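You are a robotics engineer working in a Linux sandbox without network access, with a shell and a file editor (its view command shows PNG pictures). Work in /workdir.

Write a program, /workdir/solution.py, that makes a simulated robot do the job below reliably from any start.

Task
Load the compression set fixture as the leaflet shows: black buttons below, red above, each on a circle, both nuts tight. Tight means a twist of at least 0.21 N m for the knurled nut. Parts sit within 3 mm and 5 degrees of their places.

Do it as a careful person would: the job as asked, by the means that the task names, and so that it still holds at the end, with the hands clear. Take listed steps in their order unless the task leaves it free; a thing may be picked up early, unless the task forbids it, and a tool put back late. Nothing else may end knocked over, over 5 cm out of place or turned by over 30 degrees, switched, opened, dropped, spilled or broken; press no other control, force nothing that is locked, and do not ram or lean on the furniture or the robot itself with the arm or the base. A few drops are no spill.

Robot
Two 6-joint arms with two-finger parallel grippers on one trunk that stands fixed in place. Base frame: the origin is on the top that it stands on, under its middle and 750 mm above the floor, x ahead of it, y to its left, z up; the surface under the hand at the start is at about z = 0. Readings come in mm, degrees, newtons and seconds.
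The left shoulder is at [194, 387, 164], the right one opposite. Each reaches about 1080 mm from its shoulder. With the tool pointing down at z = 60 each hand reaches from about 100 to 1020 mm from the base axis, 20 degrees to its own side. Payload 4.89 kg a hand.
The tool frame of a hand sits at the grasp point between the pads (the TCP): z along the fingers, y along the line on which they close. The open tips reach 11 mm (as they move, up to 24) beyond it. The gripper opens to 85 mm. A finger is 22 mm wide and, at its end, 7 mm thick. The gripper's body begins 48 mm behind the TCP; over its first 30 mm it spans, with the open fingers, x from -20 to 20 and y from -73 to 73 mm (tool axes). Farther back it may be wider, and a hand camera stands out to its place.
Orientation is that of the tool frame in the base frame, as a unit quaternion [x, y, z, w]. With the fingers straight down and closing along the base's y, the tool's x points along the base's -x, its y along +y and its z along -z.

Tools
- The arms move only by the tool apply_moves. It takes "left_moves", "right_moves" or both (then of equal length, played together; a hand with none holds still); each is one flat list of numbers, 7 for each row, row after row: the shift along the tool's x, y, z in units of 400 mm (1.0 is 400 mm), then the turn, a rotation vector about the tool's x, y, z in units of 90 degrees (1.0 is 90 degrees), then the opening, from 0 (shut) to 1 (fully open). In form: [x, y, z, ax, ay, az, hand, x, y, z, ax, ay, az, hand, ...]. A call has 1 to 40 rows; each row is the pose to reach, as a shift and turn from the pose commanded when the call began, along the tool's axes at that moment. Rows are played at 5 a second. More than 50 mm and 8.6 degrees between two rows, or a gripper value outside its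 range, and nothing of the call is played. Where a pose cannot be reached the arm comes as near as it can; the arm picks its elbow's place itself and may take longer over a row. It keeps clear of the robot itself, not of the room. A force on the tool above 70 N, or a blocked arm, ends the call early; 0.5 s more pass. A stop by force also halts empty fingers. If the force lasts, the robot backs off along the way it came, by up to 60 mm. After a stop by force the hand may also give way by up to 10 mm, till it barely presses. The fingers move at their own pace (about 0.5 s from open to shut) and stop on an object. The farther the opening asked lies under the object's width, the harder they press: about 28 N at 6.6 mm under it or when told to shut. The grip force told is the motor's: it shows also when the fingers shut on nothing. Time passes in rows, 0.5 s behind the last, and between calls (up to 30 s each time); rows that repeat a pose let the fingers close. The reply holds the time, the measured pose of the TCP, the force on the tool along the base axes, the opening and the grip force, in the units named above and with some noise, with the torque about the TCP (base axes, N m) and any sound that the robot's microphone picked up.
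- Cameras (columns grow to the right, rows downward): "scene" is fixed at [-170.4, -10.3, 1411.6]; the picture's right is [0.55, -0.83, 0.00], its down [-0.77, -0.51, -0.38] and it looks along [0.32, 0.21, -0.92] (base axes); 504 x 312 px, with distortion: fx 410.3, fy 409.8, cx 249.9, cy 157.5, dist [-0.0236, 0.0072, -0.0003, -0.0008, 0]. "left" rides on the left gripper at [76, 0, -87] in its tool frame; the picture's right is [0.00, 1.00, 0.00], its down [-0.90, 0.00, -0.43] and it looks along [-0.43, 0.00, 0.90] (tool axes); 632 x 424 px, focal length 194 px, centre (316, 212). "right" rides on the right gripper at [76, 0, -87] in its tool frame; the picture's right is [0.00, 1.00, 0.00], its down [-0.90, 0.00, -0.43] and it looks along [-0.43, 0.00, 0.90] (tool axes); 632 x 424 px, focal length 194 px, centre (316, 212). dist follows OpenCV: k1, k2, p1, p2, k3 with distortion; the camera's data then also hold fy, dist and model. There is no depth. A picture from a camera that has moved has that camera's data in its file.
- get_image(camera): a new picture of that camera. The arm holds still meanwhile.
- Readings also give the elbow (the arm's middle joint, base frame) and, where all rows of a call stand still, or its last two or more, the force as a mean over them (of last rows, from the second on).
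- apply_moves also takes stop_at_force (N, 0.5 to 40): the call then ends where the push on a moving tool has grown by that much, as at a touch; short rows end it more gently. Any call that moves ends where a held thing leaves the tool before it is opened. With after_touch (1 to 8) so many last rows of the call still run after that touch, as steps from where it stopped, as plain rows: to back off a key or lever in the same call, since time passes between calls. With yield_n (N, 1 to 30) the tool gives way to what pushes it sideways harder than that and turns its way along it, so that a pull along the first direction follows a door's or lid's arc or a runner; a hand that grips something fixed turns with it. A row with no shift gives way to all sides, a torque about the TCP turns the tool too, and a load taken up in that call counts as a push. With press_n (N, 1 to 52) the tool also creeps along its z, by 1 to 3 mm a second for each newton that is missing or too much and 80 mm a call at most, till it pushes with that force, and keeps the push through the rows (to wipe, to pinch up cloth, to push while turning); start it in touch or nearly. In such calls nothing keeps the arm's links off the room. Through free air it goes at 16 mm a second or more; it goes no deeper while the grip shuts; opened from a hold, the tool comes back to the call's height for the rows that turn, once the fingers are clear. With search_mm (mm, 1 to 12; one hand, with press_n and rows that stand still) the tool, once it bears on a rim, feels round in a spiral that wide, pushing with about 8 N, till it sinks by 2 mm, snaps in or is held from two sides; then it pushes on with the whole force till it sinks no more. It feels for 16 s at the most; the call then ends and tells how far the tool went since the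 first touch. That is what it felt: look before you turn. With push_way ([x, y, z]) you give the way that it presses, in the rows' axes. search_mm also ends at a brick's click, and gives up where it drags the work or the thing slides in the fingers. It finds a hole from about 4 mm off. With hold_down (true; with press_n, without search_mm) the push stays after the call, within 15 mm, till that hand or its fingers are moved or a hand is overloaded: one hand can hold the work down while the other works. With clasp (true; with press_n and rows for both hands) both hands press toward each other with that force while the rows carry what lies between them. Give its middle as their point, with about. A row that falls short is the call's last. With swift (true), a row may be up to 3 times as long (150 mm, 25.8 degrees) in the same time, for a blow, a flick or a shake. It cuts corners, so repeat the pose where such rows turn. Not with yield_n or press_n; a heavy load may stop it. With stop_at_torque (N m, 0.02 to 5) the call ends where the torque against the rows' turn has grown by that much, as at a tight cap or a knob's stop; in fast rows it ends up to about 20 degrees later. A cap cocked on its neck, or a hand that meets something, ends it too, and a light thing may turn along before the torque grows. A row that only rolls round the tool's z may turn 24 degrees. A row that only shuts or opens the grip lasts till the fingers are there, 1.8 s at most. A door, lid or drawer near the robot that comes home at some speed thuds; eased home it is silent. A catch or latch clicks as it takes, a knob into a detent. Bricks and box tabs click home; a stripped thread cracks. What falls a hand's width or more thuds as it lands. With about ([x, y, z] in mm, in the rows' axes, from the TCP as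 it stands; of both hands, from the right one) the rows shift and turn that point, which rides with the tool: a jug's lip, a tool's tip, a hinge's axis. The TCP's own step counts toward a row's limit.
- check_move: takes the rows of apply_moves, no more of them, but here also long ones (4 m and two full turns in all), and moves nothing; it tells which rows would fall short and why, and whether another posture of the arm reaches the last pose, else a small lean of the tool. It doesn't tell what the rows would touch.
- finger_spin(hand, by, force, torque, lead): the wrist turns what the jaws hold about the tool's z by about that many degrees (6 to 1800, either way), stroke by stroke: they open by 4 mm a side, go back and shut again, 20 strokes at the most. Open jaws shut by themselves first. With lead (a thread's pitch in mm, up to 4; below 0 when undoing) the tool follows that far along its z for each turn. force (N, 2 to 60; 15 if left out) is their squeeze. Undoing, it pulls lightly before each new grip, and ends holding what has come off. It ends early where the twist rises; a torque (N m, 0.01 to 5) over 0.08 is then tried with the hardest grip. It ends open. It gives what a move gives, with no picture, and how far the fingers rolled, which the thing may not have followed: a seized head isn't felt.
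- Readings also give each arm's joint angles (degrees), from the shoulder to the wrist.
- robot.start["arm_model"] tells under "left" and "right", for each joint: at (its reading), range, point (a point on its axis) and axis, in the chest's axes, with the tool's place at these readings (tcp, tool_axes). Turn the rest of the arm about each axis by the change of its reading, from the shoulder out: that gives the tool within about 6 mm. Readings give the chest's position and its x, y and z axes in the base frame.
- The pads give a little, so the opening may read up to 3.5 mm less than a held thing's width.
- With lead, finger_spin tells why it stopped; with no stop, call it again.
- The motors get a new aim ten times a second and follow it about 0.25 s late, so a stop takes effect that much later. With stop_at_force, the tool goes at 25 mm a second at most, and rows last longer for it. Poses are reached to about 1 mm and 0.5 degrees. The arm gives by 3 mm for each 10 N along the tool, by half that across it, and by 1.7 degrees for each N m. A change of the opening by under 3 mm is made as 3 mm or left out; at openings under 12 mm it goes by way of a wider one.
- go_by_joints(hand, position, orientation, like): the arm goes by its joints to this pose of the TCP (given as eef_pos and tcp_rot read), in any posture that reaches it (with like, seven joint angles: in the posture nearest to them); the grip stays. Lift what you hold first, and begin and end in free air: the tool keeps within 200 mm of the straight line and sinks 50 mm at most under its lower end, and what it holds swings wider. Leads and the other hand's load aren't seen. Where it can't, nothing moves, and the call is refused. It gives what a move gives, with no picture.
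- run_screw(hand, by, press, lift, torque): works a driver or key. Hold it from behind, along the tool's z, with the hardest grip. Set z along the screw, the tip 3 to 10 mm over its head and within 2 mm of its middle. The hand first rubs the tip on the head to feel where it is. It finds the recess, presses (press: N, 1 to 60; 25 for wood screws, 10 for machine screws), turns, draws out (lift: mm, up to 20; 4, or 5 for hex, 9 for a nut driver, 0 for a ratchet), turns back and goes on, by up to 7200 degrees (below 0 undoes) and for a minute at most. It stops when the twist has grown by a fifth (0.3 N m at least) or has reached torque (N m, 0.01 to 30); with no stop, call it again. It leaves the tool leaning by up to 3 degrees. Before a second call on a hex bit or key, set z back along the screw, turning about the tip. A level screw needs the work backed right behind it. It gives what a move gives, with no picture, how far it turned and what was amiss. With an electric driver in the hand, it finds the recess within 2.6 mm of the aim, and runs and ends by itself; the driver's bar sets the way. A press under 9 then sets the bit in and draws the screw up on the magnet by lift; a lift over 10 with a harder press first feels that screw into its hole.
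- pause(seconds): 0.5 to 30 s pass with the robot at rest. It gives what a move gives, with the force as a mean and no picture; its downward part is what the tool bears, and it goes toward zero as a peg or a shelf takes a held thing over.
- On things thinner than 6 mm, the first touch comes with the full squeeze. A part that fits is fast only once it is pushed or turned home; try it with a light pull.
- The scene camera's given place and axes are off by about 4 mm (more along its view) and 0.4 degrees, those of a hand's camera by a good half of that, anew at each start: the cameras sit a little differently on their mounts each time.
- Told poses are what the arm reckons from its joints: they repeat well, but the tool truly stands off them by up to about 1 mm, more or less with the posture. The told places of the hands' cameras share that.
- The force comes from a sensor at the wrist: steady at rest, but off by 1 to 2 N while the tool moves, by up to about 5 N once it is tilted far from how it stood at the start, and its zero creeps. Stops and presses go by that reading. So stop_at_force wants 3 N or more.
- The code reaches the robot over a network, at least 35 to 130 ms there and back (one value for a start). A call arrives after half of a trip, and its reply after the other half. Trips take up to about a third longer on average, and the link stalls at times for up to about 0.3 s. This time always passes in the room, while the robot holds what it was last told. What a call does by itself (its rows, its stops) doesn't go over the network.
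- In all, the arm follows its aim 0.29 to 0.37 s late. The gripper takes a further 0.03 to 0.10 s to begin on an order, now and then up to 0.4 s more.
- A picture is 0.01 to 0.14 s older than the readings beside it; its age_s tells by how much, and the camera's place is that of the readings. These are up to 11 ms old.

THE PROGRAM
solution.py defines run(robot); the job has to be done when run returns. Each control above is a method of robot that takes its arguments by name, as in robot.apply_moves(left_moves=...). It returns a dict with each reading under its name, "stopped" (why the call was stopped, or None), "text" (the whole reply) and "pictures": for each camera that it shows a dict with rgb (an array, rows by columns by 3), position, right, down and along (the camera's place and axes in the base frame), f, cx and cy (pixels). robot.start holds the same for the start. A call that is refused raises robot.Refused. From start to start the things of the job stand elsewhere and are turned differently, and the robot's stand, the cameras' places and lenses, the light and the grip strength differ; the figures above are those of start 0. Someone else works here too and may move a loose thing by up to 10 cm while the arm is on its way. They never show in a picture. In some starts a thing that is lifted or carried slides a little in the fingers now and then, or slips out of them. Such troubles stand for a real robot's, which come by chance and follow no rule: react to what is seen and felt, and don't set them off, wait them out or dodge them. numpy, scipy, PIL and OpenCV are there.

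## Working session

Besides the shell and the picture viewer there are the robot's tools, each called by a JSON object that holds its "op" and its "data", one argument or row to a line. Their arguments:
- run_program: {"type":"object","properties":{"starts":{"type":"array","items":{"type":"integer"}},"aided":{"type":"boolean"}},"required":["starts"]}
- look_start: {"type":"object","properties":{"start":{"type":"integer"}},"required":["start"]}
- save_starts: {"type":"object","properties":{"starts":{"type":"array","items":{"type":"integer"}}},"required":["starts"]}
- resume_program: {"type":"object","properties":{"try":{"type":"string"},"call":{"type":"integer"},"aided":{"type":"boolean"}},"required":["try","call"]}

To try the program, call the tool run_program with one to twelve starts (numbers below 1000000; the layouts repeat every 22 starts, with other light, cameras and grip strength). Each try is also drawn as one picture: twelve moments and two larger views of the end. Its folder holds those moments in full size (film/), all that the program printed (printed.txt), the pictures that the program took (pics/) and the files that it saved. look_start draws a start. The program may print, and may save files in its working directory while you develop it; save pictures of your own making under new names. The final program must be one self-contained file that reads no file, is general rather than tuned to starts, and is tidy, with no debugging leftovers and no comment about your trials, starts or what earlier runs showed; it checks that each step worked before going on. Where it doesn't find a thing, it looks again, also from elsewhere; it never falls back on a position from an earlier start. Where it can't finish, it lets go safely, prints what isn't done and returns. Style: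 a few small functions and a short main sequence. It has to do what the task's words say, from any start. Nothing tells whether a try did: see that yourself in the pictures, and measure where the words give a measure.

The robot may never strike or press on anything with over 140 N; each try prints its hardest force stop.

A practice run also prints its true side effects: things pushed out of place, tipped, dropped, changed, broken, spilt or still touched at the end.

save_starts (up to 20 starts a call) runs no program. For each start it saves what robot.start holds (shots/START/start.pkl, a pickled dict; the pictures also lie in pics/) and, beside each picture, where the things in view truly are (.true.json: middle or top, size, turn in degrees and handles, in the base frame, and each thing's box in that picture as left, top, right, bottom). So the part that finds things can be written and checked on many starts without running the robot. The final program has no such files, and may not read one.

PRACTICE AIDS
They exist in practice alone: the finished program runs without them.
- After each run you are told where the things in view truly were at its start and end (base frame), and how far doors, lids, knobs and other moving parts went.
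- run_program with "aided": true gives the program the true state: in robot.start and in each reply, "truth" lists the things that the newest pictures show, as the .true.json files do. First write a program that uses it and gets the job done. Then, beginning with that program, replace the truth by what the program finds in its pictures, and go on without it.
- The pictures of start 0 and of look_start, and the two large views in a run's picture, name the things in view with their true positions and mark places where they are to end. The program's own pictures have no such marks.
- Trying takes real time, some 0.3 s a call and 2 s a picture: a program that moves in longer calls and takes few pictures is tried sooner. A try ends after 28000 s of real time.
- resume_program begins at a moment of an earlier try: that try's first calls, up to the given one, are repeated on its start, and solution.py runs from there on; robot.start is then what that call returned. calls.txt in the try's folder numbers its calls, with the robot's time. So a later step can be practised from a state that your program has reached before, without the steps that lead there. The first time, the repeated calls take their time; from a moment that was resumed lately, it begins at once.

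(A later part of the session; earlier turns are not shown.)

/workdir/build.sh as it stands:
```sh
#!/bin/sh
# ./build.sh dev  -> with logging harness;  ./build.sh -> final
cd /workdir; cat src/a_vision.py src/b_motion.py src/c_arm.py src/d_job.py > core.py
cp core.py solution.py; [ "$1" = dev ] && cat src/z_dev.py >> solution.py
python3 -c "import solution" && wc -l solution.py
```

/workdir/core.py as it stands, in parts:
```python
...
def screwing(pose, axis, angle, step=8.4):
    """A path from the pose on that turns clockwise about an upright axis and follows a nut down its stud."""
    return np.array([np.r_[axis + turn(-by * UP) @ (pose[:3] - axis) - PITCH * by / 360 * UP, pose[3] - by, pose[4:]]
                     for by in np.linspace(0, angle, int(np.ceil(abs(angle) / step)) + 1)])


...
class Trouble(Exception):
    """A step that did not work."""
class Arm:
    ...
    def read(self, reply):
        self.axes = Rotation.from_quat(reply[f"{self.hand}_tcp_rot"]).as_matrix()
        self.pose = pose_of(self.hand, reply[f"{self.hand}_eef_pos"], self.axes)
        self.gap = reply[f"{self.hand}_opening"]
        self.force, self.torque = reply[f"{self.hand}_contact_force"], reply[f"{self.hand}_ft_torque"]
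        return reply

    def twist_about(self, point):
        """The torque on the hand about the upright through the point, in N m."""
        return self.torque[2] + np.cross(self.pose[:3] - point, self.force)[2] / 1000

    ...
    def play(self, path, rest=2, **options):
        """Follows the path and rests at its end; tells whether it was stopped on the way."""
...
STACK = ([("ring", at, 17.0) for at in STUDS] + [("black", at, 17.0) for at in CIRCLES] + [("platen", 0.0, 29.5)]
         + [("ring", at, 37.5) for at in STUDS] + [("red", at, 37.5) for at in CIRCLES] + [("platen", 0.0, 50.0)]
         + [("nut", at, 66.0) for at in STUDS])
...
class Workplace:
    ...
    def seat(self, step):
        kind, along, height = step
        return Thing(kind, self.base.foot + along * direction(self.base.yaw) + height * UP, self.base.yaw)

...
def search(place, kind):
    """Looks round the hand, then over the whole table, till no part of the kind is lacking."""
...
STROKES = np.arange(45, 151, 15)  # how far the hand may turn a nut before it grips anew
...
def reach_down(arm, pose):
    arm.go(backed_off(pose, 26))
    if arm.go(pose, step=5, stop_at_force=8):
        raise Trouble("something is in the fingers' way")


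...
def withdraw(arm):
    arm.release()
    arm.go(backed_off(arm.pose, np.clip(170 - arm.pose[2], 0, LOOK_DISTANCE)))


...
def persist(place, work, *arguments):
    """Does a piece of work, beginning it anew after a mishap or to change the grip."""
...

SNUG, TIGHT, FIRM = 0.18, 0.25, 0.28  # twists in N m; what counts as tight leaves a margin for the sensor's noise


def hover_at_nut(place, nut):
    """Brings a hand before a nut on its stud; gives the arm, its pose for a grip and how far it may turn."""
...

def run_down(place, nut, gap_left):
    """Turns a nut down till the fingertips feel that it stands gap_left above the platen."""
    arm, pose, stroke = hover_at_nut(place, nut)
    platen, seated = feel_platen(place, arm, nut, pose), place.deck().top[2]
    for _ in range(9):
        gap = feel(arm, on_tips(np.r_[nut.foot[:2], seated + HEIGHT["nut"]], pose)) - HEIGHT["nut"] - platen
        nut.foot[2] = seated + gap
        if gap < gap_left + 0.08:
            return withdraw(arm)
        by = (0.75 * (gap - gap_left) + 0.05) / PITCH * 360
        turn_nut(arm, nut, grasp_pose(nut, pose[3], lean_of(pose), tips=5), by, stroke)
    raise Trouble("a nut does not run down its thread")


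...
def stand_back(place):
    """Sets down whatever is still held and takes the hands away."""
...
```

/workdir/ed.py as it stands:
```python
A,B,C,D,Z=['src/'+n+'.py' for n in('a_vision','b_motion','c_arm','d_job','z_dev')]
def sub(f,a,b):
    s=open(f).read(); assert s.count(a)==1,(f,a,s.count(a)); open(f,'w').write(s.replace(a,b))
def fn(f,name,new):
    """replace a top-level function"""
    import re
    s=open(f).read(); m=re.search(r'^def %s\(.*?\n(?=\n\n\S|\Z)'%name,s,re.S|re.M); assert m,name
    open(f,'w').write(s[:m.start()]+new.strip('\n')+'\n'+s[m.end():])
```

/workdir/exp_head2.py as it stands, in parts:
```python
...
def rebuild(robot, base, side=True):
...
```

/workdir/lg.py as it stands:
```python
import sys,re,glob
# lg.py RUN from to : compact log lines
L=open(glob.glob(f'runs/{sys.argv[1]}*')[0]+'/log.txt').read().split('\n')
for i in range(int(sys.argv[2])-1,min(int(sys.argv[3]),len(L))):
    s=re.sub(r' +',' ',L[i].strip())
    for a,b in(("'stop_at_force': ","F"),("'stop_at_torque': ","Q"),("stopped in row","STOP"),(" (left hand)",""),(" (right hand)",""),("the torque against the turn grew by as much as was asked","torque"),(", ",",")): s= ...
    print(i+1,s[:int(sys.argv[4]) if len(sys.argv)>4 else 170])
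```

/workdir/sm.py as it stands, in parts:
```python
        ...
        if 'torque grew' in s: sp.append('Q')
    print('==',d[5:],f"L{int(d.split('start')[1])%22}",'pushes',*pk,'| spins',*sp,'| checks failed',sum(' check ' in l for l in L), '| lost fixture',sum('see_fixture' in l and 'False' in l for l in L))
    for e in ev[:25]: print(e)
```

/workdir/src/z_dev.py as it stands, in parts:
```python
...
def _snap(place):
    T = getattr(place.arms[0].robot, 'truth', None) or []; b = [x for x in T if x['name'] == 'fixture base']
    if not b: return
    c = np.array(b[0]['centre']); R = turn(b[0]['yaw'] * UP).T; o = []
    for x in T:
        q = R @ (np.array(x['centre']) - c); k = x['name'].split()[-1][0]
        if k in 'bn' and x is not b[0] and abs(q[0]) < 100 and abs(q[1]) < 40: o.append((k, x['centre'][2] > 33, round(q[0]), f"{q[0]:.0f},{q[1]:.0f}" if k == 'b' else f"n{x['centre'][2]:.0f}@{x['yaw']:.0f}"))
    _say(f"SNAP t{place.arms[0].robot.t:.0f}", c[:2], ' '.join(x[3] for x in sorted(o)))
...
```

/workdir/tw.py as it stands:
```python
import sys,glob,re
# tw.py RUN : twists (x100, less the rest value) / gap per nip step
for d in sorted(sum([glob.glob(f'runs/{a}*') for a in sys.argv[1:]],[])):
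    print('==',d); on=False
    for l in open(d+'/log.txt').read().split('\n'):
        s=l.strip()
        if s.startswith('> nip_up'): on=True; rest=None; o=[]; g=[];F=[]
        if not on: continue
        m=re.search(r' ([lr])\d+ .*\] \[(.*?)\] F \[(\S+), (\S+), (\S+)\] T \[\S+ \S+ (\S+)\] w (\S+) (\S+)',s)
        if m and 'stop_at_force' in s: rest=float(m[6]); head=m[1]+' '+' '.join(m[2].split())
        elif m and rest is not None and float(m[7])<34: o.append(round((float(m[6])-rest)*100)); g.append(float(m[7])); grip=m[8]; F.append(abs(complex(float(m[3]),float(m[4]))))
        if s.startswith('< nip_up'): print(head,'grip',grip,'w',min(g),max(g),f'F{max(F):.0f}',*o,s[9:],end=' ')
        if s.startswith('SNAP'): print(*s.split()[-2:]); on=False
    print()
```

```bash
cd /workdir && cp final_v2.py solution.py; python3 sm.py 045; python3 tw.py 045; for s in 232 254; do echo == $s; grep -E "SNAP|< feel|> turn_nut|> run_down|> feel |< nip_up|> nip_up" runs/045_start$s/log.txt | cut -c1-150; done
```

```text
== 045_start232 L12 pushes r1 r1 p1 r1 r1 p1 n2 n2 | spins 0.44 0.39 | checks failed 0 | lost fixture 12
   (ring,-76,17) L77 #79 t118 l14  [319.0, 82..16.5 0.1  heard: thud stopped in row 8 (left hand): the held thing left the tool
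   (ring,-76,17) L78 a ring did not stay in the hand
   (red,-40,37.50) L417 #264 t426 l18  [221.1, 7..0.8 0.1  heard: thud stopped in row 11 (left hand): the held thing left the tool
   (red,-40,37.50) L418 a red did not stay in the hand
== 045_start254 L12 pushes r1 r1 p1 r1 r1 p1 n2 n2 | spins 0.09 0.07 0.16 0.07 0.33 0.29 | checks failed 0 | lost fixture 10
   (nut,76,66) L979 the buttons are not all seen on their circles
== runs/045_start232
r 163.1 0.1 0.5 grip 26.5 w 31.4 31.7 F5 -4 17 44 0.44 n67@48 n67@-68
r 147.8 -0.1 0. grip 27.9 w 31.4 31.4 F3 2 12 19 18 18 21 22 24 24 39 0.39 n67@13 n67@-68

== runs/045_start254
l 43.1 -0.1 -0. grip 37.7 w 30.8 30.8 F7 0 6 5 8 9 1 6 8 7 0.09 n67@108 n67@-35
l -17.1 0. 0. grip 37.8 w 31.6 31.6 F2 1 3 4 4 6 4 3 3 7 0.07 n67@76 n67@-34
l 28.1 0. 0. grip 37.8 w 30.8 32.0 F6 -3 9 9 16 8 6 -6 -4 11 0.16 n67@80 n66@-49
l -17.4 0.2 -0.4 grip 37.4 w 30.8 31.6 F6 0 -3 1 3 3 7 1 4 6 0.07 n67@56 n67@-28
l 27.9 -0. 0.1 grip 37.7 w 30.8 32.0 F4 -2 10 1 -5 0 18 33 0.33 n67@57 n66@-39
l -17.2 0.1 0.3 grip 37.7 w 30.8 31.2 F2 -2 3 5 11 12 22 8 13 25 19 29 0.29 n66@22 n67@-36

== 232
  < feel_for_collar None
  < feel_for_collar None
> run_down  nut[152.78 149.23  66.  ]y87.9 0.16
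    > feel right [150.97 100.9   82.49 132.94   2.     2.  ]
    < feel 57.43
  < feel_platen 57.43
  > feel right [152.61 150.02 100.49 132.94   2.     2.  ]
  < feel 83.36
  > turn_nut right nut[152.56 148.84  65.93]y87.9 [152.56 148.84  94.4  132.94   0.     0.  ] 1411.19 150
  > feel right [152.61 150.02 100.49 132.94   2.     2.  ]
  < feel 77.69
  > turn_nut right nut[152.56 148.84  60.26]y87.9 [152.56 148.84  88.73 132.94   0.     0.  ] 390.15 150
  > feel right [152.61 150.02 100.49 132.94   2.     2.  ]
  < feel 76.32
  > turn_nut right nut[152.56 148.84  58.89]y87.9 [152.56 148.84  87.36 132.94   0.     0.  ] 144.12 150
  > feel right [152.61 150.02 100.49 132.94   2.     2.  ]
  < feel 75.51
SNAP t1008 [150.  72.] -40,1 1,0 40,-1 -39,1 0,0 n75@-77 n67@-68
> run_down  nut[147.31  -2.67  66.  ]y87.9 0.10
    > feel right [148.35  47.87  82.49 147.94   2.     2.  ]
    < feel 57.75
  < feel_platen 57.75
  > feel right [145.7   -1.44 100.49 147.94   2.     2.  ]
  < feel 84.33
  > turn_nut right nut[145.96  -2.59  66.58]y87.9 [145.96  -2.59  95.05 147.94   0.     0.  ] 1538.51 150
  > feel right [145.7   -1.44 100.49 147.94   2.     2.  ]
  < feel 78.33
  > turn_nut right nut[145.96  -2.59  60.58]y87.9 [145.96  -2.59  89.05 147.94   0.     0.  ] 458.85 150
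  > feel right [145.7   -1.44 100.49 147.94   2.     2.  ]
  < feel 76.32
  > turn_nut right nut[145.96  -2.59  58.57]y87.9 [145.96  -2.59  87.04 147.94   0.     0.  ] 95.90 150
  > feel right [145.7   -1.44 100.49 147.94   2.     2.  ]
  < feel 75.95
  > turn_nut right nut[145.96  -2.59  58.2 ]y87.9 [145.96  -2.59  86.67 147.94   0.     0.  ] 29.66 150
  > feel right [145.7   -1.44 100.49 147.94   2.     2.  ]
  < feel 75.83
SNAP t1222 [150.  72.] -40,1 0,0 40,-1 -39,1 0,0 n67@48 n67@-68
> nip_up  nut[152.56 148.84  58.08]y87.9
< nip_up 0.44
SNAP t1237 [150.  72.] -40,1 0,0 40,-1 -39,1 0,0 n67@48 n67@-68
> nip_up  nut[145.96  -2.59  58.08]y87.9
< nip_up 0.39
SNAP t1257 [150.  72.] -40,1 0,0 40,-1 -39,1 -0,1 n67@13 n67@-68
SNAP t1277 [150.  72.] -40,1 0,0 40,-1 -39,1 -0,1 41,-1 n67@13 n67@-68
== 254
  < feel_for_collar None
  < feel_for_collar None
> run_down  nut[152.95 147.28  66.  ]y88.0 0.16
    > feel left [152.19  97.42  82.49  12.97   2.     2.  ]
    < feel 57.35
  < feel_platen 57.35
  > feel left [153.91 147.03 100.49  12.97   2.     2.  ]
  < feel 83.09
  > turn_nut left nut[152.91 147.65  65.74]y88.0 [152.91 147.65  94.22  12.97   0.     0.  ] 1377.26 150
  > feel left [153.91 147.03 100.49  12.97   2.     2.  ]
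  < feel 77.63
  > turn_nut left nut[152.91 147.65  60.28]y88.0 [152.91 147.65  88.75  12.97   0.     0.  ] 393.32 150
  > feel left [153.91 147.03 100.49  12.97   2.     2.  ]
  < feel 76.11
  > turn_nut left nut[152.91 147.65  58.76]y88.0 [152.91 147.65  87.23  12.97   0.     0.  ] 119.76 150
  > feel left [153.91 147.03 100.49  12.97   2.     2.  ]
  < feel 75.61
  > turn_nut left nut[152.91 147.65  58.26]y88.0 [152.91 147.65  86.73  12.97   0.     0.  ] 29.30 150
  > feel left [153.91 147.03 100.49  12.97   2.     2.  ]
  < feel 75.49
SNAP t837 [150.  72.] -41,-0 0,0 39,-1 -41,-0 -1,-0 39,0 n75@-32 n67@-3
> run_down  nut[147.56  -4.62  66.  ]y88.0 0.10
    > feel left [150.18  44.28  82.49  12.97   2.     2.  ]
    < feel 57.56
  < feel_platen 57.56
  > feel left [148.17  -4.79 100.49  12.97   2.     2.  ]
  < feel 84.12
  > turn_nut left nut[147.17  -4.16  66.56]y88.0 [147.17  -4.16  95.03  12.97   0.     0.  ] 1534.53 150
  > feel left [148.17  -4.79 100.49  12.97   2.     2.  ]
  < feel 77.97
  > turn_nut left nut[147.17  -4.16  60.41]y88.0 [147.17  -4.16  88.88  12.97   0.     0.  ] 427.80 150
  > feel left [148.17  -4.79 100.49  12.97   2.     2.  ]
  < feel 76.40
  > turn_nut left nut[147.17  -4.16  58.84]y88.0 [147.17  -4.16  87.31  12.97   0.     0.  ] 144.31 150
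  > feel left [148.17  -4.79 100.49  12.97   2.     2.  ]
  < feel 75.68
SNAP t1030 [150.  72.] -40,-0 0,0 39,-1 -41,-0 0,0 39,0 n67@109 n67@-3
> nip_up  nut[152.91 147.65  58.14]y88.0
< nip_up 0.09
SNAP t1050 [150.  72.] -40,-0 -0,1 39,-1 -41,1 -0,1 39,1 n67@108 n67@-35
> nip_up  nut[147.17  -4.16  58.12]y88.0
< nip_up 0.07
SNAP t1068 [150.  72.] -40,-0 -0,1 39,-1 -40,1 -0,1 39,1 n67@76 n67@-34
> nip_up  nut[153.01 147.6   58.14]y88.0
< nip_up 0.16
SNAP t1089 [150.  72.] -40,-2 -0,1 39,0 -40,1 -0,1 39,1 n67@80 n66@-49
> nip_up  nut[146.54  -4.    58.12]y88.0
< nip_up 0.07
SNAP t1109 [150.  72.] -40,-3 -0,2 39,0 -40,1 0,0 39,0 n67@56 n67@-28
> nip_up  nut[152.92 147.8   58.14]y88.0
< nip_up 0.33
SNAP t1128 [150.  72.] -40,-4 -0,2 39,0 -40,1 0,0 39,0 n67@57 n66@-39
> nip_up  nut[146.51  -3.67  58.12]y88.0
< nip_up 0.29
SNAP t1149 [149.  72.] -40,-5 -0,2 39,-1 -40,-1 0,-1 39,-1 n66@22 n67@-36
SNAP t1190 [149.  72.] -40,-5 -0,2 39,-1 -40,-1 0,-1 39,-1 n66@22 n67@-36
```

```bash
cd /workdir && n=$(grep -n "> nip_up" runs/045_start254/log.txt | head -1 | cut -d: -f1); python3 lg.py 045_start254 $n $((n+135)) 140 | grep -v -E "hover|stroke_angle|pic " | cut -c1-135
```

```text
814 > nip_up nut[152.91 147.65 58.14]y88.0
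816 #530 t1033 l8 [153.2,147.5,163.1] [43. -0.1 -0.1] F [0.7,-0.1,0.1] T [-0.02,0.1,0.01] w 43.2 0.1
820 #536 t1035 l4 [152.4,147.5,110.7] [43.1 -0.1 -0. ] F [0.4,0.7,0.3] T [-0.12,0.06,0.02] w 43.2 0.0
821 #537 t1037 l8 {F8} [152.4,147.4,84.6] [43.1 -0.1 -0. ] F [0.1,0.6,0.6] T [-0.1,0.01,-0.01] w 43.2 0.0
822 #538 t1039 l1 [152.7,147.4,84.6] [42.9 0.5 0.2] F [-5.2,-1.9,1.1] T [-0.19,0.15,-0.01] w 30.8 37.7
823 #539 t1040 l1 [152.7,147.4,84.6] [38.8 0.6 0.2] F [-5.6,-1.7,1.1] T [-0.22,0.08,0.05] w 30.8 37.8
824 #540 t1041 l1 [152.8,147.4,84.6] [35.2 0.7 0.2] F [-6.3,-2.5,0.8] T [-0.09,0.02,0.04] w 30.8 38.0
825 #541 t1042 l1 [152.7,147.4,84.5] [30.9 0.5 0.3] F [-6.0,-2.3,0.8] T [-0.08,0.03,0.07] w 30.8 37.8
826 #542 t1042 l1 [152.7,147.4,84.5] [26.8 0.6 0.3] F [-5.6,-1.7,-0.1] T [-0.24,0.06,0.08] w 30.8 37.3
827 #543 t1044 l1 [152.7,147.5,84.4] [22.8 0.5 0.2] F [-6.2,-2.0,1.2] T [-0.05,0.02,0.0] w 30.8 38.0
828 #544 t1044 l1 [152.8,147.5,84.4] [18.9 0.7 0.2] F [-5.7,-1.1,0.9] T [-0.28,0.09,0.05] w 30.8 37.9
829 #545 t1045 l1 [152.7,147.5,84.3] [15.1 0.4 0.2] F [-5.1,-2.5,0.6] T [0.01,0.09,0.07] w 30.8 37.9
830 #546 t1046 l1 [152.8,147.6,84.3] [11. 0.6 0.1] F [-5.7,-1.7,1.1] T [-0.16,0.09,0.06] w 30.8 37.7
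831 #547 t1048 l4 [152.8,147.5,84.3] [10.9 0.6 0.1] F [-0.4,0.1,0.2] T [-0.03,-0.06,0.01] w 42.0 0.1
832 #548 t1050 l4 [153.6,147.2,164.5] [10.9 0.2 0.4] F [0.5,0.3,-0.1] T [-0.08,0.08,-0.01] w 42.0 0.0
833 < nip_up 0.09
834 SNAP t1050 [150. 72.] -40,-0 -0,1 39,-1 -41,1 -0,1 39,1 n67@108 n67@-35
835 > nip_up nut[147.17 -4.16 58.12]y88.0
837 #550 t1052 l7 [147.1,-3.6,162.9] [-17.1 0. 0. ] F [-0.4,-0.1,-0.2] T [-0.01,-0.05,-0.01] w 42.0 0.1
841 #556 t1054 l4 [147.0,-4.0,111.2] [-17.1 0. 0. ] F [-0.5,-0.2,0.3] T [0.0,-0.06,0.01] w 42.0 0.0
842 #557 t1057 l8 {F8} [146.5,-4.1,84.9] [-17.1 0. 0. ] F [-0.3,0.6,0.3] T [-0.09,-0.06,0.01] w 42.0 0.0
843 #558 t1058 l1 [146.6,-3.9,84.9] [-17.1 0. 0. ] F [-0.6,1.3,3.1] T [-0.06,-0.04,0.02] w 31.6 37.5
844 #559 t1059 l1 [146.6,-3.9,84.9] [-20.6 0. 0. ] F [0.0,0.6,3.2] T [0.01,0.02,0.04] w 31.6 37.0
845 #560 t1060 l1 [146.6,-3.8,84.9] [-24.7 0. 0. ] F [0.7,0.4,3.4] T [0.05,0.16,0.05] w 31.6 37.3
846 #561 t1061 l1 [146.6,-3.8,84.9] [-28.8 0. 0. ] F [-0.4,1.0,3.4] T [-0.01,-0.02,0.05] w 31.6 38.1
847 #562 t1062 l1 [146.6,-3.8,84.9] [-32.6 0. 0. ] F [-0.4,1.2,3.2] T [-0.05,-0.02,0.07] w 31.6 37.5
848 #563 t1062 l1 [146.6,-3.8,84.8] [-36.8 0. 0. ] F [-0.1,1.2,3.2] T [-0.06,0.02,0.05] w 31.6 37.5
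849 #564 t1063 l1 [146.6,-3.8,84.8] [-40.6 0. 0. ] F [-0.2,1.0,3.6] T [-0.02,0.03,0.04] w 31.6 37.7
850 #565 t1064 l1 [146.6,-3.7,84.8] [-44.6 0. 0. ] F [-0.4,0.4,2.2] T [0.02,0.01,0.04] w 31.6 37.3
851 #566 t1065 l1 [146.6,-3.7,84.8] [-48.6 0. 0. ] F [-0.9,1.4,3.4] T [-0.07,-0.04,0.08] w 31.6 37.8
852 #567 t1067 l4 [146.2,-3.9,83.5] [-49.1 0. 0. ] F [-0.4,0.3,0.2] T [-0.07,-0.05,0.04] w 42.8 0.1
853 #568 t1068 l4 [146.4,-4.4,163.8] [-49.1 0. 0. ] F [-0.1,-0.2,-0.1] T [0.0,-0.02,-0.01] w 42.8 0.0
854 < nip_up 0.07
855 SNAP t1068 [150. 72.] -40,-0 -0,1 39,-1 -40,1 -0,1 39,1 n67@76 n67@-34
856 > nip_up nut[153.01 147.6 58.14]y88.0
858 #570 t1072 l15 [152.5,147.9,163.1] [28.1 0. 0. ] F [0.2,-0.1,-0.1] T [-0.01,0.02,0.0] w 42.8 0.1
862 #576 t1074 l4 [152.7,147.7,110.7] [28.1 0. 0. ] F [-0.1,0.7,0.9] T [-0.11,0.01,0.01] w 42.8 0.0
863 #577 t1077 l8 {F8} [152.5,147.6,84.3] [28.1 0. 0. ] F [-0.2,0.2,0.2] T [-0.05,-0.03,0.01] w 42.8 0.0
864 #578 t1078 l1 [152.5,147.7,84.4] [27.8 0.4 -0. ] F [-4.6,-3.0,0.3] T [0.01,0.09,-0.02] w 32.0 37.9
865 #579 t1079 l1 [152.6,147.7,84.3] [24.1 0.3 0.1] F [-3.3,1.1,1.6] T [0.07,0.17,0.1] w 32.0 38.3
866 #580 t1080 l1 [152.6,147.7,84.2] [20.1 0.3 0.1] F [-3.7,0.6,0.1] T [0.14,0.08,0.1] w 32.0 38.3
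867 #581 t1081 l1 [152.7,147.7,84.0] [16.3 0.5 0.1] F [-2.7,1.5,0.1] T [-0.18,0.12,0.17] w 32.0 38.2
868 #582 t1082 l1 [152.6,147.8,83.8] [11.7 0.1 0. ] F [1.7,-2.3,-1.5] T [0.02,-0.01,0.09] w 32.0 37.4
869 #583 t1083 l1 [152.8,147.8,84.0] [ 8.1 0.1 -0.1] F [1.1,-1.1,0.6] T [0.06,0.07,0.07] w 32.0 37.8
870 #584 t1084 l1 [153.0,147.8,84.0] [ 3.7 0.3 -0.1] F [-5.3,3.2,2.7] T [-0.12,0.01,-0.05] w 31.6 37.1
871 #585 t1085 l1 [153.0,147.8,84.0] [-0.2 0.2 -0.1] F [0.9,-1.4,-0.1] T [0.07,0.05,-0.03] w 31.2 37.6
872 #586 t1086 l1 [153.0,147.7,84.1] [-4. 0.1 0.1] F [1.1,-1.1,0.7] T [0.02,0.02,0.12] w 30.8 37.8
873 #587 t1088 l4 [152.9,147.7,84.8] [-4.1 0.1 0.1] F [0.2,0.5,0.0] T [-0.1,0.01,0.0] w 42.0 0.0
874 #588 t1089 l4 [153.7,147.6,164.7] [-4.1 0.1 0.1] F [0.2,0.0,0.1] T [-0.03,0.03,-0.03] w 42.0 0.1
875 < nip_up 0.16
876 SNAP t1089 [150. 72.] -40,-2 -0,1 39,0 -40,1 -0,1 39,1 n67@80 n66@-49
877 > nip_up nut[146.54 -4. 58.12]y88.0
879 #590 t1092 l7 [145.7,-3.5,163.3] [-17.2 0.2 0.1] F [0.3,0.6,-0.2] T [-0.13,0.05,-0.01] w 42.0 0.1
883 #596 t1094 l4 [146.4,-4.1,111.2] [-16.8 -0.3 0.2] F [0.1,0.1,0.6] T [-0.03,0.01,-0.02] w 42.0 0.1
884 #597 t1096 l8 {F8} [146.4,-3.9,84.3] [-17.4 0.2 -0.4] F [-0.3,0.3,0.4] T [-0.06,-0.02,0.01] w 42.0 0.2
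885 #598 t1098 l1 [146.1,-3.9,84.3] [-16.8 -0.2 -0.1] F [-2.1,-3.2,0.2] T [-0.07,0.04,0.01] w 31.6 38.0
886 #599 t1098 l1 [146.9,-4.1,84.2] [-20.9 -0.2 -0.3] F [-1.8,-2.6,-0.2] T [-0.12,0.1,-0.02] w 31.2 37.8
887 #600 t1099 l1 [147.3,-4.4,84.4] [-24.6 -0.2 -0.1] F [-0.7,-4.5,0.5] T [0.06,0.07,0.02] w 31.2 37.9
888 #601 t1100 l1 [147.3,-4.4,84.3] [-28.8 -0.3 -0.2] F [1.4,-3.7,0.4] T [-0.07,0.0,0.04] w 31.2 38.1
889 #602 t1101 l1 [147.2,-4.4,84.3] [-32.6 -0.1 -0.1] F [2.2,-4.3,0.3] T [-0.03,0.08,0.04] w 30.8 38.0
890 #603 t1102 l1 [147.2,-4.4,84.3] [-36.8 -0.3 -0.3] F [-1.6,-3.2,0.4] T [-0.03,0.03,0.08] w 30.8 37.5
891 #604 t1103 l1 [147.2,-4.5,84.3] [-40.5 -0.3 -0.1] F [-1.6,-4.1,0.9] T [-0.19,0.16,0.02] w 30.8 38.0
892 #605 t1104 l1 [147.1,-4.5,84.2] [-44.7 -0.2 -0.2] F [-1.3,-3.2,-0.1] T [-0.21,0.06,0.05] w 30.8 37.9
893 #606 t1105 l1 [147.1,-4.5,84.2] [-48.5 -0.2 -0.2] F [2.0,-5.6,0.3] T [-0.06,-0.03,0.07] w 30.8 37.4
894 #607 t1107 l4 [147.1,-4.5,84.2] [-48.7 -0.4 -0.2] F [-0.1,0.1,0.4] T [-0.03,-0.02,0.01] w 42.0 0.0
895 #608 t1109 l4 [146.9,-4.1,164.3] [-48.6 0.1 -0. ] F [0.0,0.3,0.1] T [-0.06,0.01,-0.01] w 42.0 0.0
896 < nip_up 0.07
897 SNAP t1109 [150. 72.] -40,-3 -0,2 39,0 -40,1 0,0 39,0 n67@56 n67@-28
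898 > nip_up nut[152.92 147.8 58.14]y88.0
900 #610 t1113 l14 [153.2,147.9,162.9] [27.5 -0.1 -0.1] F [0.1,0.0,-0.1] T [-0.02,0.01,-0.01] w 42.0 0.1
904 #616 t1114 l4 [152.4,148.3,110.6] [27.9 -0. 0.1] F [-0.2,0.2,0.0] T [-0.05,-0.04,0.0] w 42.0 0.1
905 #617 t1117 l8 {F8} [152.2,147.2,84.5] [27.9 -0. 0.1] F [0.6,0.0,0.3] T [-0.02,0.09,0.01] w 42.0 0.1
906 #618 t1118 l1 [152.1,147.5,84.5] [28.4 0.2 0.2] F [-3.4,1.7,1.9] T [-0.1,0.03,-0.01] w 32.0 38.1
907 #619 t1119 l1 [152.1,147.6,84.3] [24.6 0. -0.1] F [-3.1,1.3,0.8] T [-0.06,0.11,0.11] w 31.6 37.9
908 #620 t1120 l1 [152.2,147.8,83.9] [20.5 0.1 0. ] F [-2.9,2.2,0.7] T [-0.09,0.0,0.02] w 31.6 38.1
909 #621 t1121 l1 [152.7,148.0,83.8] [16.3 0.2 0.1] F [-2.5,2.8,1.1] T [0.04,0.03,-0.04] w 31.2 37.6
910 #622 t1123 l1 [152.9,147.8,84.1] [12.4 0.1 0. ] F [0.9,0.2,0.3] T [-0.22,0.03,0.01] w 30.8 38.0
911 #623 t1124 l1 [153.0,147.8,84.1] [8.6 0.1 0. ] F [1.9,-2.3,-3.6] T [-0.06,-0.1,0.19] w 30.8 37.8
912 #624 t1124 l1 [153.0,147.8,84.1] [ 4.9 0.1 -0.1] F [1.4,-0.9,-0.3] T [-0.16,0.08,0.34] w 30.8 37.7
913 #625 t1127 l4 [152.9,148.0,85.1] [ 4.5 0.1 -0.1] F [-0.3,-0.3,-0.3] T [0.04,-0.06,0.0] w 42.0 0.1
914 #626 t1128 l4 [152.9,147.9,164.9] [ 4.5 0.1 -0.1] F [0.2,0.0,-0.1] T [0.0,0.04,-0.02] w 42.0 0.1
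915 < nip_up 0.33
916 SNAP t1128 [150. 72.] -40,-4 -0,2 39,0 -40,1 0,0 39,0 n67@57 n66@-39
917 > nip_up nut[146.51 -3.67 58.12]y88.0
919 #628 t1131 l7 [145.5,-3.5,162.8] [-17.4 -0.1 0.1] F [0.5,0.3,0.2] T [-0.08,0.07,0.02] w 42.0 0.0
923 #634 t1133 l4 [146.9,-4.3,111.0] [-16.8 -0. -0.2] F [0.6,0.5,0.1] T [-0.09,0.09,0.01] w 42.0 0.1
924 #635 t1135 l8 {F8} [146.2,-3.7,84.6] [-17.2 0.1 0.3] F [-0.3,0.4,0.6] T [-0.1,-0.04,0.0] w 42.0 0.1
925 #636 t1137 l1 [146.1,-3.9,84.6] [-16.8 -0. -0.2] F [-1.8,-0.2,2.5] T [-0.09,-0.1,-0.02] w 30.8 37.6
926 #637 t1138 l1 [146.1,-3.8,84.6] [-20.7 0.1 -0.4] F [-0.7,0.1,0.6] T [-0.18,0.01,0.03] w 30.8 37.9
927 #638 t1138 l1 [146.1,-3.8,84.5] [-24.8 0. -0.4] F [-0.7,0.9,1.2] T [-0.07,0.0,0.05] w 30.8 37.8
928 #639 t1139 l1 [146.1,-3.8,84.4] [-28.8 -0.1 -0.3] F [0.2,-0.1,0.3] T [0.03,-0.08,0.11] w 30.8 37.9
929 #640 t1140 l1 [146.1,-3.7,84.4] [-32.6 -0.1 -0.2] F [-0.4,0.0,0.4] T [0.03,-0.18,0.12] w 30.8 37.8
930 #641 t1141 l1 [146.1,-3.7,84.3] [-36.8 -0.1 -0.1] F [0.2,0.7,0.4] T [-0.03,0.04,0.22] w 30.8 37.3
931 #642 t1142 l1 [146.1,-3.7,84.2] [-40.5 -0. -0.1] F [0.7,1.9,2.4] T [-0.16,0.28,0.08] w 30.8 37.9
932 #643 t1143 l1 [146.1,-3.7,84.1] [-44.4 -0. -0.1] F [0.2,-1.0,0.4] T [0.05,-0.22,0.13] w 30.8 37.4
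933 #644 t1144 l1 [146.2,-3.7,84.1] [-48.2 -0.2 -0.1] F [-0.4,-1.0,0.7] T [0.01,-0.09,0.25] w 30.8 38.0
934 #645 t1145 l1 [146.2,-3.7,84.1] [-52.3 0. -0.3] F [1.1,-1.3,0.4] T [0.05,0.01,0.19] w 31.2 37.9
935 #646 t1146 l1 [146.2,-3.7,84.1] [-56.3 0. -0.2] F [-1.3,0.2,0.5] T [-0.02,0.05,0.29] w 31.2 37.7
936 #647 t1147 l4 [146.3,-3.8,84.5] [-56.8 -0. -0.3] F [0.6,0.1,-0.1] T [-0.05,0.08,0.0] w 42.4 0.1
937 #648 t1149 l4 [146.4,-3.5,164.8] [-56.8 0.1 -0.2] F [0.0,0.1,-0.3] T [-0.06,0.01,-0.01] w 42.4 0.0
938 < nip_up 0.29
939 SNAP t1149 [149. 72.] -40,-5 -0,2 39,-1 -40,-1 0,-1 39,-1 n66@22 n67@-36
940 > check_buttons
941 > inspect left ()
943 > see_fixture -> base[149.69 72.24 0. ]y87.7
944 < inspect None
945 #651 t1155 l24 [214.8,69.7,99.9] [177.3 -47.8 0.4] F [2.8,-0.2,0.1] T [-0.01,0.27,0.02] w 85.2 0.1
947 > creep black[148.1 32.27 17. ]y87.7 -> [ 4.55 -0.04 0. ]
948 > creep black[149.69 72.24 17. ]y87.7 -> [-3.1 -0.34 0. ]
949 > creep black[151.27 112.2 17. ]y87.7 -> [-0.16 -2.36 0. ]
```

```bash
cd /workdir && cat tw.py | head -30; cat > t40.py <<'E'
# per nip visit: readings, true turn of both nuts, largest button drift so far
import sys,re,glob,numpy as np
def snap(l):
    t=l.split(']')[1].split()
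    b=[tuple(map(float,x.split(','))) for x in t if ',' in x]; n=[float(x.split('@')[1]) for x in t if '@' in x]
    return np.array(b),np.array(n)
for d in sorted(sum([glob.glob(f'runs/{r}*') for r in sys.argv[1:]],[])):
    try: L=open(d+'/log.txt').read().split('\n')
    except: continue
    first=None; out=[]; pl=[]; cur=None
    for i,l in enumerate(L):
        s=l.strip()
        if s.startswith('< feel_platen'): pl.append(s.split()[-1])
        if s.startswith('> nip_up'): cur=[]; rest=None
        m=re.search(r' [lr](\d+) .*T \[(.*?)\] w (\S+)',s)
        if cur is not None and m:
            tz=float(m[2].split(',')[2])
            if m[1]=='1': cur.append(tz-rest)
            elif not cur: rest=tz
        if s.startswith('SNAP'):
            b,n=snap(s)
            if cur is None: first=(b,n); last=n
            elif first is not None and len(n)==2==len(last):
                dr=np.abs(b-first[0]).max() if b.shape==first[0].shape else -1
                t=((last-n+180)%360-180).astype(int); last=n
                out.append(f"{max(cur[1:] or [0])*100:.0f}/{len(cur)-1}({t[0]},{t[1]})d{dr:.0f}"); cur=None
                first=first; keep=first
            if out: cur=None; first=keep
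    print(d[5:].replace('_start','/'),f"L{int(d.split('start')[1])%22}",*pl,'|',*out)
E
python3 t40.py 035 036 037 038 041 045
```

```text
import sys,glob,re
# tw.py RUN : twists (x100, less the rest value) / gap per nip step
for d in sorted(sum([glob.glob(f'runs/{a}*') for a in sys.argv[1:]],[])):
    print('==',d); on=False
    for l in open(d+'/log.txt').read().split('\n'):
        s=l.strip()
        if s.startswith('> nip_up'): on=True; rest=None; o=[]; g=[];F=[]
        if not on: continue
        m=re.search(r' ([lr])\d+ .*\] \[(.*?)\] F \[(\S+), (\S+), (\S+)\] T \[\S+ \S+ (\S+)\] w (\S+) (\S+)',s)
        if m and 'stop_at_force' in s: rest=float(m[6]); head=m[1]+' '+' '.join(m[2].split())
        elif m and rest is not None and float(m[7])<34: o.append(round((float(m[6])-rest)*100)); g.append(float(m[7])); grip=m[8]; F.append(abs(complex(float(m[3]),float(m[4]))))
        if s.startswith('< nip_up'): print(head,'grip',grip,'w',min(g),max(g),f'F{max(F):.0f}',*o,s[9:],end=' ')
        if s.startswith('SNAP'): print(*s.split()[-2:]); on=False
    print()
035/44 L0 57.49 57.87 | 4/8(32,0)d1 12/8(0,31)d1 34/9(31,-1)d1 25/11(0,30)d1
035/46 L2 57.88 58.02 | 6/8(31,0)d1 18/8(0,32)d1 33/4(12,0)d1 33/1(0,4)d1
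035/48 L4 57.32 57.32 | 14/8(30,0)d1 30/11(0,42)d1 33/2(4,0)d1
035/89 L1 57.48 57.70 | 11/8(32,0)d0 4/8(0,28)d1 25/11(46,121)d1 10/8(0,31)d1 25/11(43,1)d1 6/8(1,30)d1 33/5(20,0)d1 5/8(0,31)d1 35/5(4,0)d1 16/8(0,24)d1 35/5(21,0)d1 16/8(0,30)d2 41/3(0,0)d2 34/1(0,1)d1
036/49 L5 57.24 57.60 | 29/10(40,0)d0 20/8(0,31)d1 38/2(1,0)d1 29/3(0,11)d1
036/53 L9 57.40 57.23 | 56/3(1,0)d1 45/4(0,0)d1
036/54 L10 57.92 57.92 | 3/8(32,0)d0 4/8(0,32)d1 6/8(32,0)d1 5/8(0,32)d1 31/10(39,-1)d1 7/8(0,32)d1 31/8(0,8)d2 31/10(0,0)d2
036/57 L13 57.35 57.57 | 6/8(0,31)d1 2/8(31,0)d1 10/8(0,32)d1 18/8(31,-1)d1 32/8(-1,14)d1 29/2(5,0)d1
036/58 L14 57.16 57.40 | 32/1(0,0)d0 24/11(0,44)d0
037/59 L15 57.03 57.44 | 43/5(0,0)d1 20/8(21,0)d1 30/6(15,0)d1 43/5(0,0)d1
037/60 L16 57.65 57.53 | 2/8(32,0)d0 11/8(0,32)d0 1/8(33,0)d0 35/6(23,-1)d1 30/1(0,1)d1
037/62 L18 56.63 56.50 | 12/8(32,0)d0 38/3(0,9)d0 30/7(25,0)d1
037/64 L20 57.63 57.67 | 39/7(28,0)d0 37/5(0,18)d0
037/65 L21 57.10 57.39 | 39/6(11,5)d1 8/8(-18,29)d1 31/9(-6,19)d2 34/8(3,-2)d2
038/111 L1 57.40 57.50 | 5/8(34,-1)d0 4/8(0,37)d1 5/8(33,0)d1 6/8(0,33)d1 4/8(31,0)d1 0/8(0,31)d1 6/8(32,0)d1 6/8(0,31)d1 7/8(29,0)d1 5/8(0,31)d1 7/8(31,0)d1 2/8(0,29)d1 10/8(30,0)d2 2/8(0,29)d2 10/8(30,1)d2 6/8(0,31)d2 15/8(29,0)d2 3/8(0,29)d2 2/8(0,30)d2 4/8(0,31)d2
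038/34 L12 57.11 57.36 | 40/6(0,0)d1 34/2(0,0)d1
038/69 L3 57.19 57.39 | 4/8(30,0)d1 6/8(0,32)d1 4/8(31,0)d1 16/8(0,32)d2 37/5(14,0)d1 18/8(0,32)d1 46/1(0,0)d1 31/4(15,0)d1
038/73 L7 57.13 57.47 | 6/8(32,0)d0 16/8(0,33)d1 43/8(31,-1)d1 33/8(0,33)d1
038/85 L19 57.49 57.52 | 3/8(31,0)d1 2/8(1,30)d1 2/8(31,0)d1 5/8(0,28)d1 28/11(31,0)d1 30/3(0,8)d1
041/111 L1 57.38 57.73 | 9/8(32,0)d0 7/8(0,30)d0 25/5(21,0)d0 36/7(0,24)d0
041/69 L3 57.25 57.27 | 10/8(33,0)d1 29/9(0,35)d1 30/1(4,0)d1
041/91 L3 57.04 57.11 | 5/8(33,0)d1 4/8(0,31)d1 6/8(32,0)d1 26/11(0,34)d1 37/7(24,-1)d1
041/95 L7 57.38 57.54 | 4/8(33,0)d1 15/8(0,31)d1 30/10(39,0)d1 29/9(0,35)d1
045/232 L12 57.43 57.75 | 44/2(0,0)d0 39/9(35,0)d1
045/254 L12 57.35 57.56 | 9/8(1,32)d1 7/8(32,-1)d1 16/8(-4,15)d2 7/8(24,-21)d3 33/6(-1,11)d4 29/10(35,-3)d5
```

```bash
cd /workdir; cat exp_head2.py xb.sh; cat exp_d.py | head -40; grep -n -E "adjust_camera|calibrate" runs/045_start254/log.txt | cut -c1-200; sed -n 808,816p runs/045_start254/log.txt | cut -c1-160
```

```text
MOUNT = {'left': [-2.161, -1.211, -0.275, 0.185, -0.246, -0.054], 'right': [-0.568, 1.098, -2.859, 0.129, 0.035, 0.059]}
def rebuild(robot, base, side=True):
    place = Workplace(robot); place.loaded = list(STACK); place.furniture = []
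    for arm in place.arms:
        arm.parked = np.abs(arm.pose[:3] - PARK[arm.hand][:3]).max() < 10; arm.mount = np.array(MOUNT[arm.hand]); arm.opening = min(arm.gap, 85)
    place.base = Thing("base", np.r_[base[:2], 0.0], base[2])
    inspect(place, place.working_arm(), [])
    if side:
        for view in views_from(place, place.other(place.working_arm()), np.c_[place.base.foot - 75 * direction(place.base.yaw + np.array([90,65,115,-90,-65,-115])) + 85 * UP, place.base.yaw + np.array([90,65,115,-90,-65,-115])], -48):
            if sum('button' in t['name'] and flat(np.array(t['centre']) - place.base.foot) < 70 for t in robot.truth) == 6: break
    for arm in place.arms: park(place, arm)
    snap(place, 'start')
    return place


def snap(place, label=''):
    T = place.arms[0].robot.truth; b = [x for x in T if x['name'] == 'fixture base']
    if not b: return print(label, 'base unseen')
    c = np.array(b[0]['centre']); R = turn(b[0]['yaw'] * UP).T; o = []
    for x in T:
        q = R @ (np.array(x['centre']) - c); k = x['name'].split()[-1][0]
        if k in 'bn' and x is not b[0] and abs(q[0]) < 100 and abs(q[1]) < 40: o.append((k, x['centre'][2] > 33, round(q[0]), f"{q[0]:.0f},{q[1]:.0f}" if k == 'b' else f"n{x['centre'][2]:.0f}@{x['yaw']:.0f}"))
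    print(f"t{place.arms[0].robot.t:.0f}", ' '.join(x[3] for x in sorted(o)), label)
#!/bin/sh
cd /workdir; cat core.py exp_head2.py exp_$1.py src/z_dev.py > solution.py; python3 -c "import solution"


def run(robot):
    place = rebuild(robot, (150.9, 71.9, 88.0)); place.arms[0].parked = False
    nuts = [place.seat(step) for step in STACK[:-3:-1]]
    for nut in nuts: nut.foot[2] = 58.1
    tight = [False]
    for nut in nuts * 5:
        tight.append(persist(place, nip_up, nut)); snap(place, tight[-1])
        if all(tight[-2:]): break
    print('again')
    for nut in nuts: r = persist(place, nip_up, nut); snap(place, r)
25:> calibrate  right
38:  > adjust_camera list6 base[151.12  72.15  -0.  ]y87.8 -> ([-1.34 -1.3  -0.47 -0.01  0.16  0.1 ],base[149.91  72.21   0.  ]y87.8)
39:< calibrate None
40:> calibrate  left
59:  > adjust_camera list6 base[149.91  72.21   0.  ]y87.8 -> ([ 0.65  2.65 -2.85 -0.09 -0.18 -0.1 ],base[150.    71.74   0.  ]y87.8)
60:< calibrate None
    #526 t1027 l4  [147.4, -4.0, 120.5] [13.   2.1  2.1] F [-0.3, 0.4, -0.4] T [-0.08, -0.03, 0.0] w 43.2 0.1 
  < feel 75.68
  #527 t1029 l4  [147.4, -4.1, 120.5] [13.   2.1  2.1] F [0.7, 0.6, -0.5] T [-0.12, 0.09, 0.01] w 54.0 0.0 
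  #528 t1030 l4  [149.8, -5.7, 169.6] [13.   1.8  2.3] F [0.2, 0.3, -0.2] T [-0.06, 0.03, 0.0] w 54.0 0.1 
< run_down None
SNAP t1030 [150.  72.] -40,-0 0,0 39,-1 -41,-0 0,0 39,0 n67@109 n67@-3
> nip_up  nut[152.91 147.65  58.14]y88.0
  > hover  left list8
    #530 t1033 l8  [153.2, 147.5, 163.1] [43.  -0.1 -0.1] F [0.7, -0.1, 0.1] T [-0.02, 0.1, 0.01] w 43.2 0.1 
```

```bash
cd /workdir && cp -r src src_old9 && python3 - <<'E'
from ed import *
sub(D,'''SNUG, TIGHT, FIRM = 0.18, 0.25, 0.28  # twists in N m; what counts as tight leaves a margin for the sensor's noise
''','''# Twists in N m; what counts as tight leaves a margin for the sensor's noise.
TOUCHING, SNUG, TIGHT, FIRM = 0.13, 0.18, 0.25, 0.28
''')
fn(D,'nip_up','''
def nip_up(place, nut, limit=FIRM, ease=0):
    """Turns a nut on by a little in the hardest grip, step by step; gives the highest twist that it bore.

    Where the twist passes the limit, the turning ends and the nut is eased back by the given angle.
    """
    arm, pose, _ = hover_at_nut(place, nut)
    reach_down(arm, pose)
    at_rest, highest, arm.opening = arm.twist_about(nut.foot), 0, 0
    arm.play(pose[None], rest=0)
    for turned in range(4, STROKES[0], 4):
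        arm.play(screwing(arm.pose, nut.foot, 4)[1:], rest=0)
        highest = max(highest, arm.twist_about(nut.foot) - at_rest)
        if highest > limit or highest < SNUG and turned > 30:
            break
    if ease and highest > limit:
        arm.play(screwing(arm.pose, nut.foot, -ease)[1:], rest=0)
    withdraw(arm)
    return highest
''')
fn(D,'tighten','''
def bring_to_platen(place, nut, ease=0):
    """Turns a nut on till it is felt to touch the platen."""
    if not any(persist(place, nip_up, nut, TOUCHING, ease) > TOUCHING for _ in range(10)):
        raise Trouble("a nut does not come down on the platen")


def tighten(place):
    """Makes both nuts tight and gives the twists that they bore.

    Neither is loaded before the other is down, as buttons creep out from under a slanting platen.
    """
    nuts = [place.seat(step) for step in STACK[:-3:-1]]
    for nut in nuts:
        persist(place, run_down, nut)
    return nip_both(place, nuts)


def nip_both(place, nuts):
    bring_to_platen(place, nuts[0], ease=12)
    bring_to_platen(place, nuts[1])
    twist = others_twist = 0
    for _ in range(16):
        previous, twist = twist, persist(place, nip_up, nuts[0])
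        if min(previous, twist) > TIGHT:
            return previous, twist
        if twist > min(others_twist - 0.1, TIGHT):  # else this nut lags, and has to catch up first
            nuts, others_twist = nuts[::-1], twist
    raise Trouble("the nuts do not come tight")
''')
sub(D,'''def run_down(place, nut, gap_left):
    """Turns a nut down till the fingertips feel that it stands gap_left above the platen."""''','''def run_down(place, nut, gap_left=0.25):
    """Turns a nut down till the fingertips feel that it stands gap_left above the platen."""''')
E
./build.sh dev
cat > exp_h.py <<'E'

MOUNT = {'left': [0.65, 2.65, -2.85, -0.09, -0.18, -0.1], 'right': [-1.34, -1.3, -0.47, -0.01, 0.16, 0.1]}
def old_nips(place, nuts):
    twist = others_twist = 0
    for _ in range(20):
        previous, twist = twist, persist(place, nip_up, nuts[0])
        if min(previous, twist) > TIGHT: return previous, twist
        if twist > min(others_twist - 0.1, TIGHT): nuts, others_twist = nuts[::-1], twist
def run(robot):
    place = rebuild(robot, (150, 72, 87.8)); place.arms[1].parked = True
    _snap(place)
    nuts = [place.seat(step) for step in STACK[:-3:-1]]
    for nut in nuts: nut.foot[2] = 58.1
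    place.arms[0].parked = False
    print(SCHEME(place, nuts[::ORDER])); snap(place, 'end')
    stand_back(place)
E
cat > xh.sh <<'E'
#!/bin/sh
cd /workdir; (cat core.py exp_head2.py exp_h.py; echo "SCHEME, ORDER = $1, $2"; cat src/z_dev.py) > solution.py; python3 -c "import solution"
E
chmod +x xh.sh; ./xh.sh nip_both 1
```

```text
1547 solution.py
```

{"op": "resume_program", "data": {
  "try": "045_start254",
  "call": 528,
  "aided": true
}}

```text
start 254: the program ran to its end; ended at 1227 s after 166 calls; force stops 0; side effects: none; picture: runs/046_start254/film.png
truly, at the start (base frame, mm): fixture base middle [150.0, 72.0, 34.0], turned 88.0 degrees; set button middle [230.0, -57.0, 6.0], turned 67.0 degrees; set button middle [426.0, 8.0, 6.0], turned -158.0 degrees; set button middle [316.0, 43.0, 6.0], turned 65.0 degrees; spacer ring middle [232.0, 273.0, 5.0], turned -75.0 degrees; spacer ring middle [303.0, 282.0, 5.0], turned 63.0 degrees; platen middle [262.0, 559.0, 18.0], turned -123.0 degrees; set button middle [264.0, 201.0, 6.0], turned 138.0 degrees; set button middle [324.0, 182.0, 6.0], turned -163.0 degrees; spacer ring middle [365.0, 126.0, 5.0], turned -166.0 degrees; spacer ring middle [389.0, 56.0, 5.0], turned -89.0 degrees; platen middle [343.0, 507.0, 18.0], turned -123.0 degrees; knurled nut middle [126.0, 228.0, 9.0], turned 49.0 degrees; knurled nut middle [309.0, 373.0, 9.0], turned 46.0 degrees; plate rest middle [302.0, 533.0, 7.0], turned -123.0 degrees; leaflet middle [597.0, 285.0, 133.0], turned -90.0 degrees
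truly, at the end (base frame, mm): fixture base middle [149.0, 72.0, 34.0], turned 88.0 degrees; platen middle [150.0, 73.0, 54.0], turned 88.0 degrees; platen middle [149.0, 72.0, 33.0], turned 88.0 degrees; knurled nut middle [152.0, 148.0, 67.0], turned -34.0 degrees; knurled nut middle [146.0, -4.0, 66.0], turned 23.0 degrees; guide pin middle [415.0, -326.0, 50.0], turned -90.0 degrees; core pin middle [415.0, -378.0, 26.0], turned -90.0 degrees; leaflet middle [599.0, -460.0, 133.0], turned -90.0 degrees; rubber charge middle [380.0, -240.0, 6.0], turned -85.0 degrees; core pin middle [415.0, -430.0, 26.0], turned -90.0 degrees; inner tube middle [310.0, -265.0, 12.0], turned -90.0 degrees; pin block middle [415.0, -430.0, 10.0], turned -90.0 degrees; inner tube middle [310.0, -197.0, 12.0], turned -90.0 degrees; rubber charge middle [380.0, -152.0, 6.0], turned -94.0 degrees; core pin middle [415.0, -482.0, 26.0], turned -90.0 degrees; guide pin middle [415.0, -534.0, 50.0], turned -90.0 degrees
t1058 -40,-0 0,0 39,-1 -41,-0 0,0 39,0 n67@109 n67@-3 start
(np.float64(0.3296498872399634), np.float64(0.36971772782053447))
t1212 -41,-4 -0,2 39,-1 -40,-1 0,-2 39,-1 n66@23 n67@-34 end
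loaded 14 sim 1227s calls 166 pics 10 real 530s
```

```bash
cd /workdir; python3 tw.py 046; grep -E "SNAP" runs/046_start254/log.txt
```

```text
== runs/046_start254
l 57.9 -0.3 0.1 grip 37.5 w 32.0 32.0 F6 2 4 2 2 4 2 2 5 9 0.09 n67@109 n67@-35
l 43. 0. -0.1 grip 37.2 w 30.8 31.2 F5 4 6 6 8 0 9 12 10 9 0.12 n67@108 n66@-65
l 42.8 -0.2 0.2 grip 37.5 w 30.8 31.2 F3 -3 10 13 20 1 0.20 n67@103 n66@-63
l -17.4 -0.1 0.2 grip 37.7 w 32.0 32.0 F1 -6 9 2 1 -3 5 10 8 5 0.10 n67@73 n66@-49
l -17.5 0.1 0.2 grip 37.8 w 32.0 32.0 F2 7 6 6 -3 7 2 11 7 10 0.11 n67@44 n67@-35
l -17.4 0.1 -0. grip 37.8 w 30.8 32.0 F4 -5 11 5 -5 10 4 11 -2 25 0.25 n66@27 n67@-33
l 27.5 -0.1 -0.1 grip 37.9 w 30.8 32.0 F3 -8 19 5 -3 9 33 0.33 n66@27 n67@-35
l -17.4 -0.1 -0.3 grip 38.1 w 30.8 31.2 F2 0 19 37 0.37 n66@23 n67@-34

SNAP t1058 [150.  72.] -40,-0 0,0 39,-1 -41,-0 0,0 39,0 n67@109 n67@-3
SNAP t1085 [150.  72.] -40,-0 -0,1 39,-1 -41,1 -0,1 39,1 n67@109 n67@-35
SNAP t1104 [150.  72.] -40,-0 -0,1 39,0 -40,1 -0,1 39,1 n67@108 n66@-65
SNAP t1120 [150.  72.] -41,-1 -0,1 39,0 -40,1 -0,1 39,1 n67@103 n66@-63
SNAP t1141 [150.  72.] -41,-2 -1,2 39,0 -40,1 -0,1 39,1 n67@73 n66@-49
SNAP t1159 [150.  72.] -41,-3 -0,2 39,0 -40,1 0,0 39,0 n67@44 n67@-35
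SNAP t1180 [149.  72.] -41,-4 -0,1 39,-1 -40,-1 0,-1 39,-1 n66@27 n67@-33
SNAP t1199 [149.  72.] -41,-4 -0,2 39,-1 -40,-1 0,-2 39,-1 n66@27 n67@-35
SNAP t1212 [149.  72.] -41,-4 -0,2 39,-1 -40,-1 0,-2 39,-1 n66@23 n67@-34
SNAP t1227 [149.  72.] -41,-4 -0,2 39,-1 -40,-1 0,-2 39,-1 n66@23 n67@-34
```

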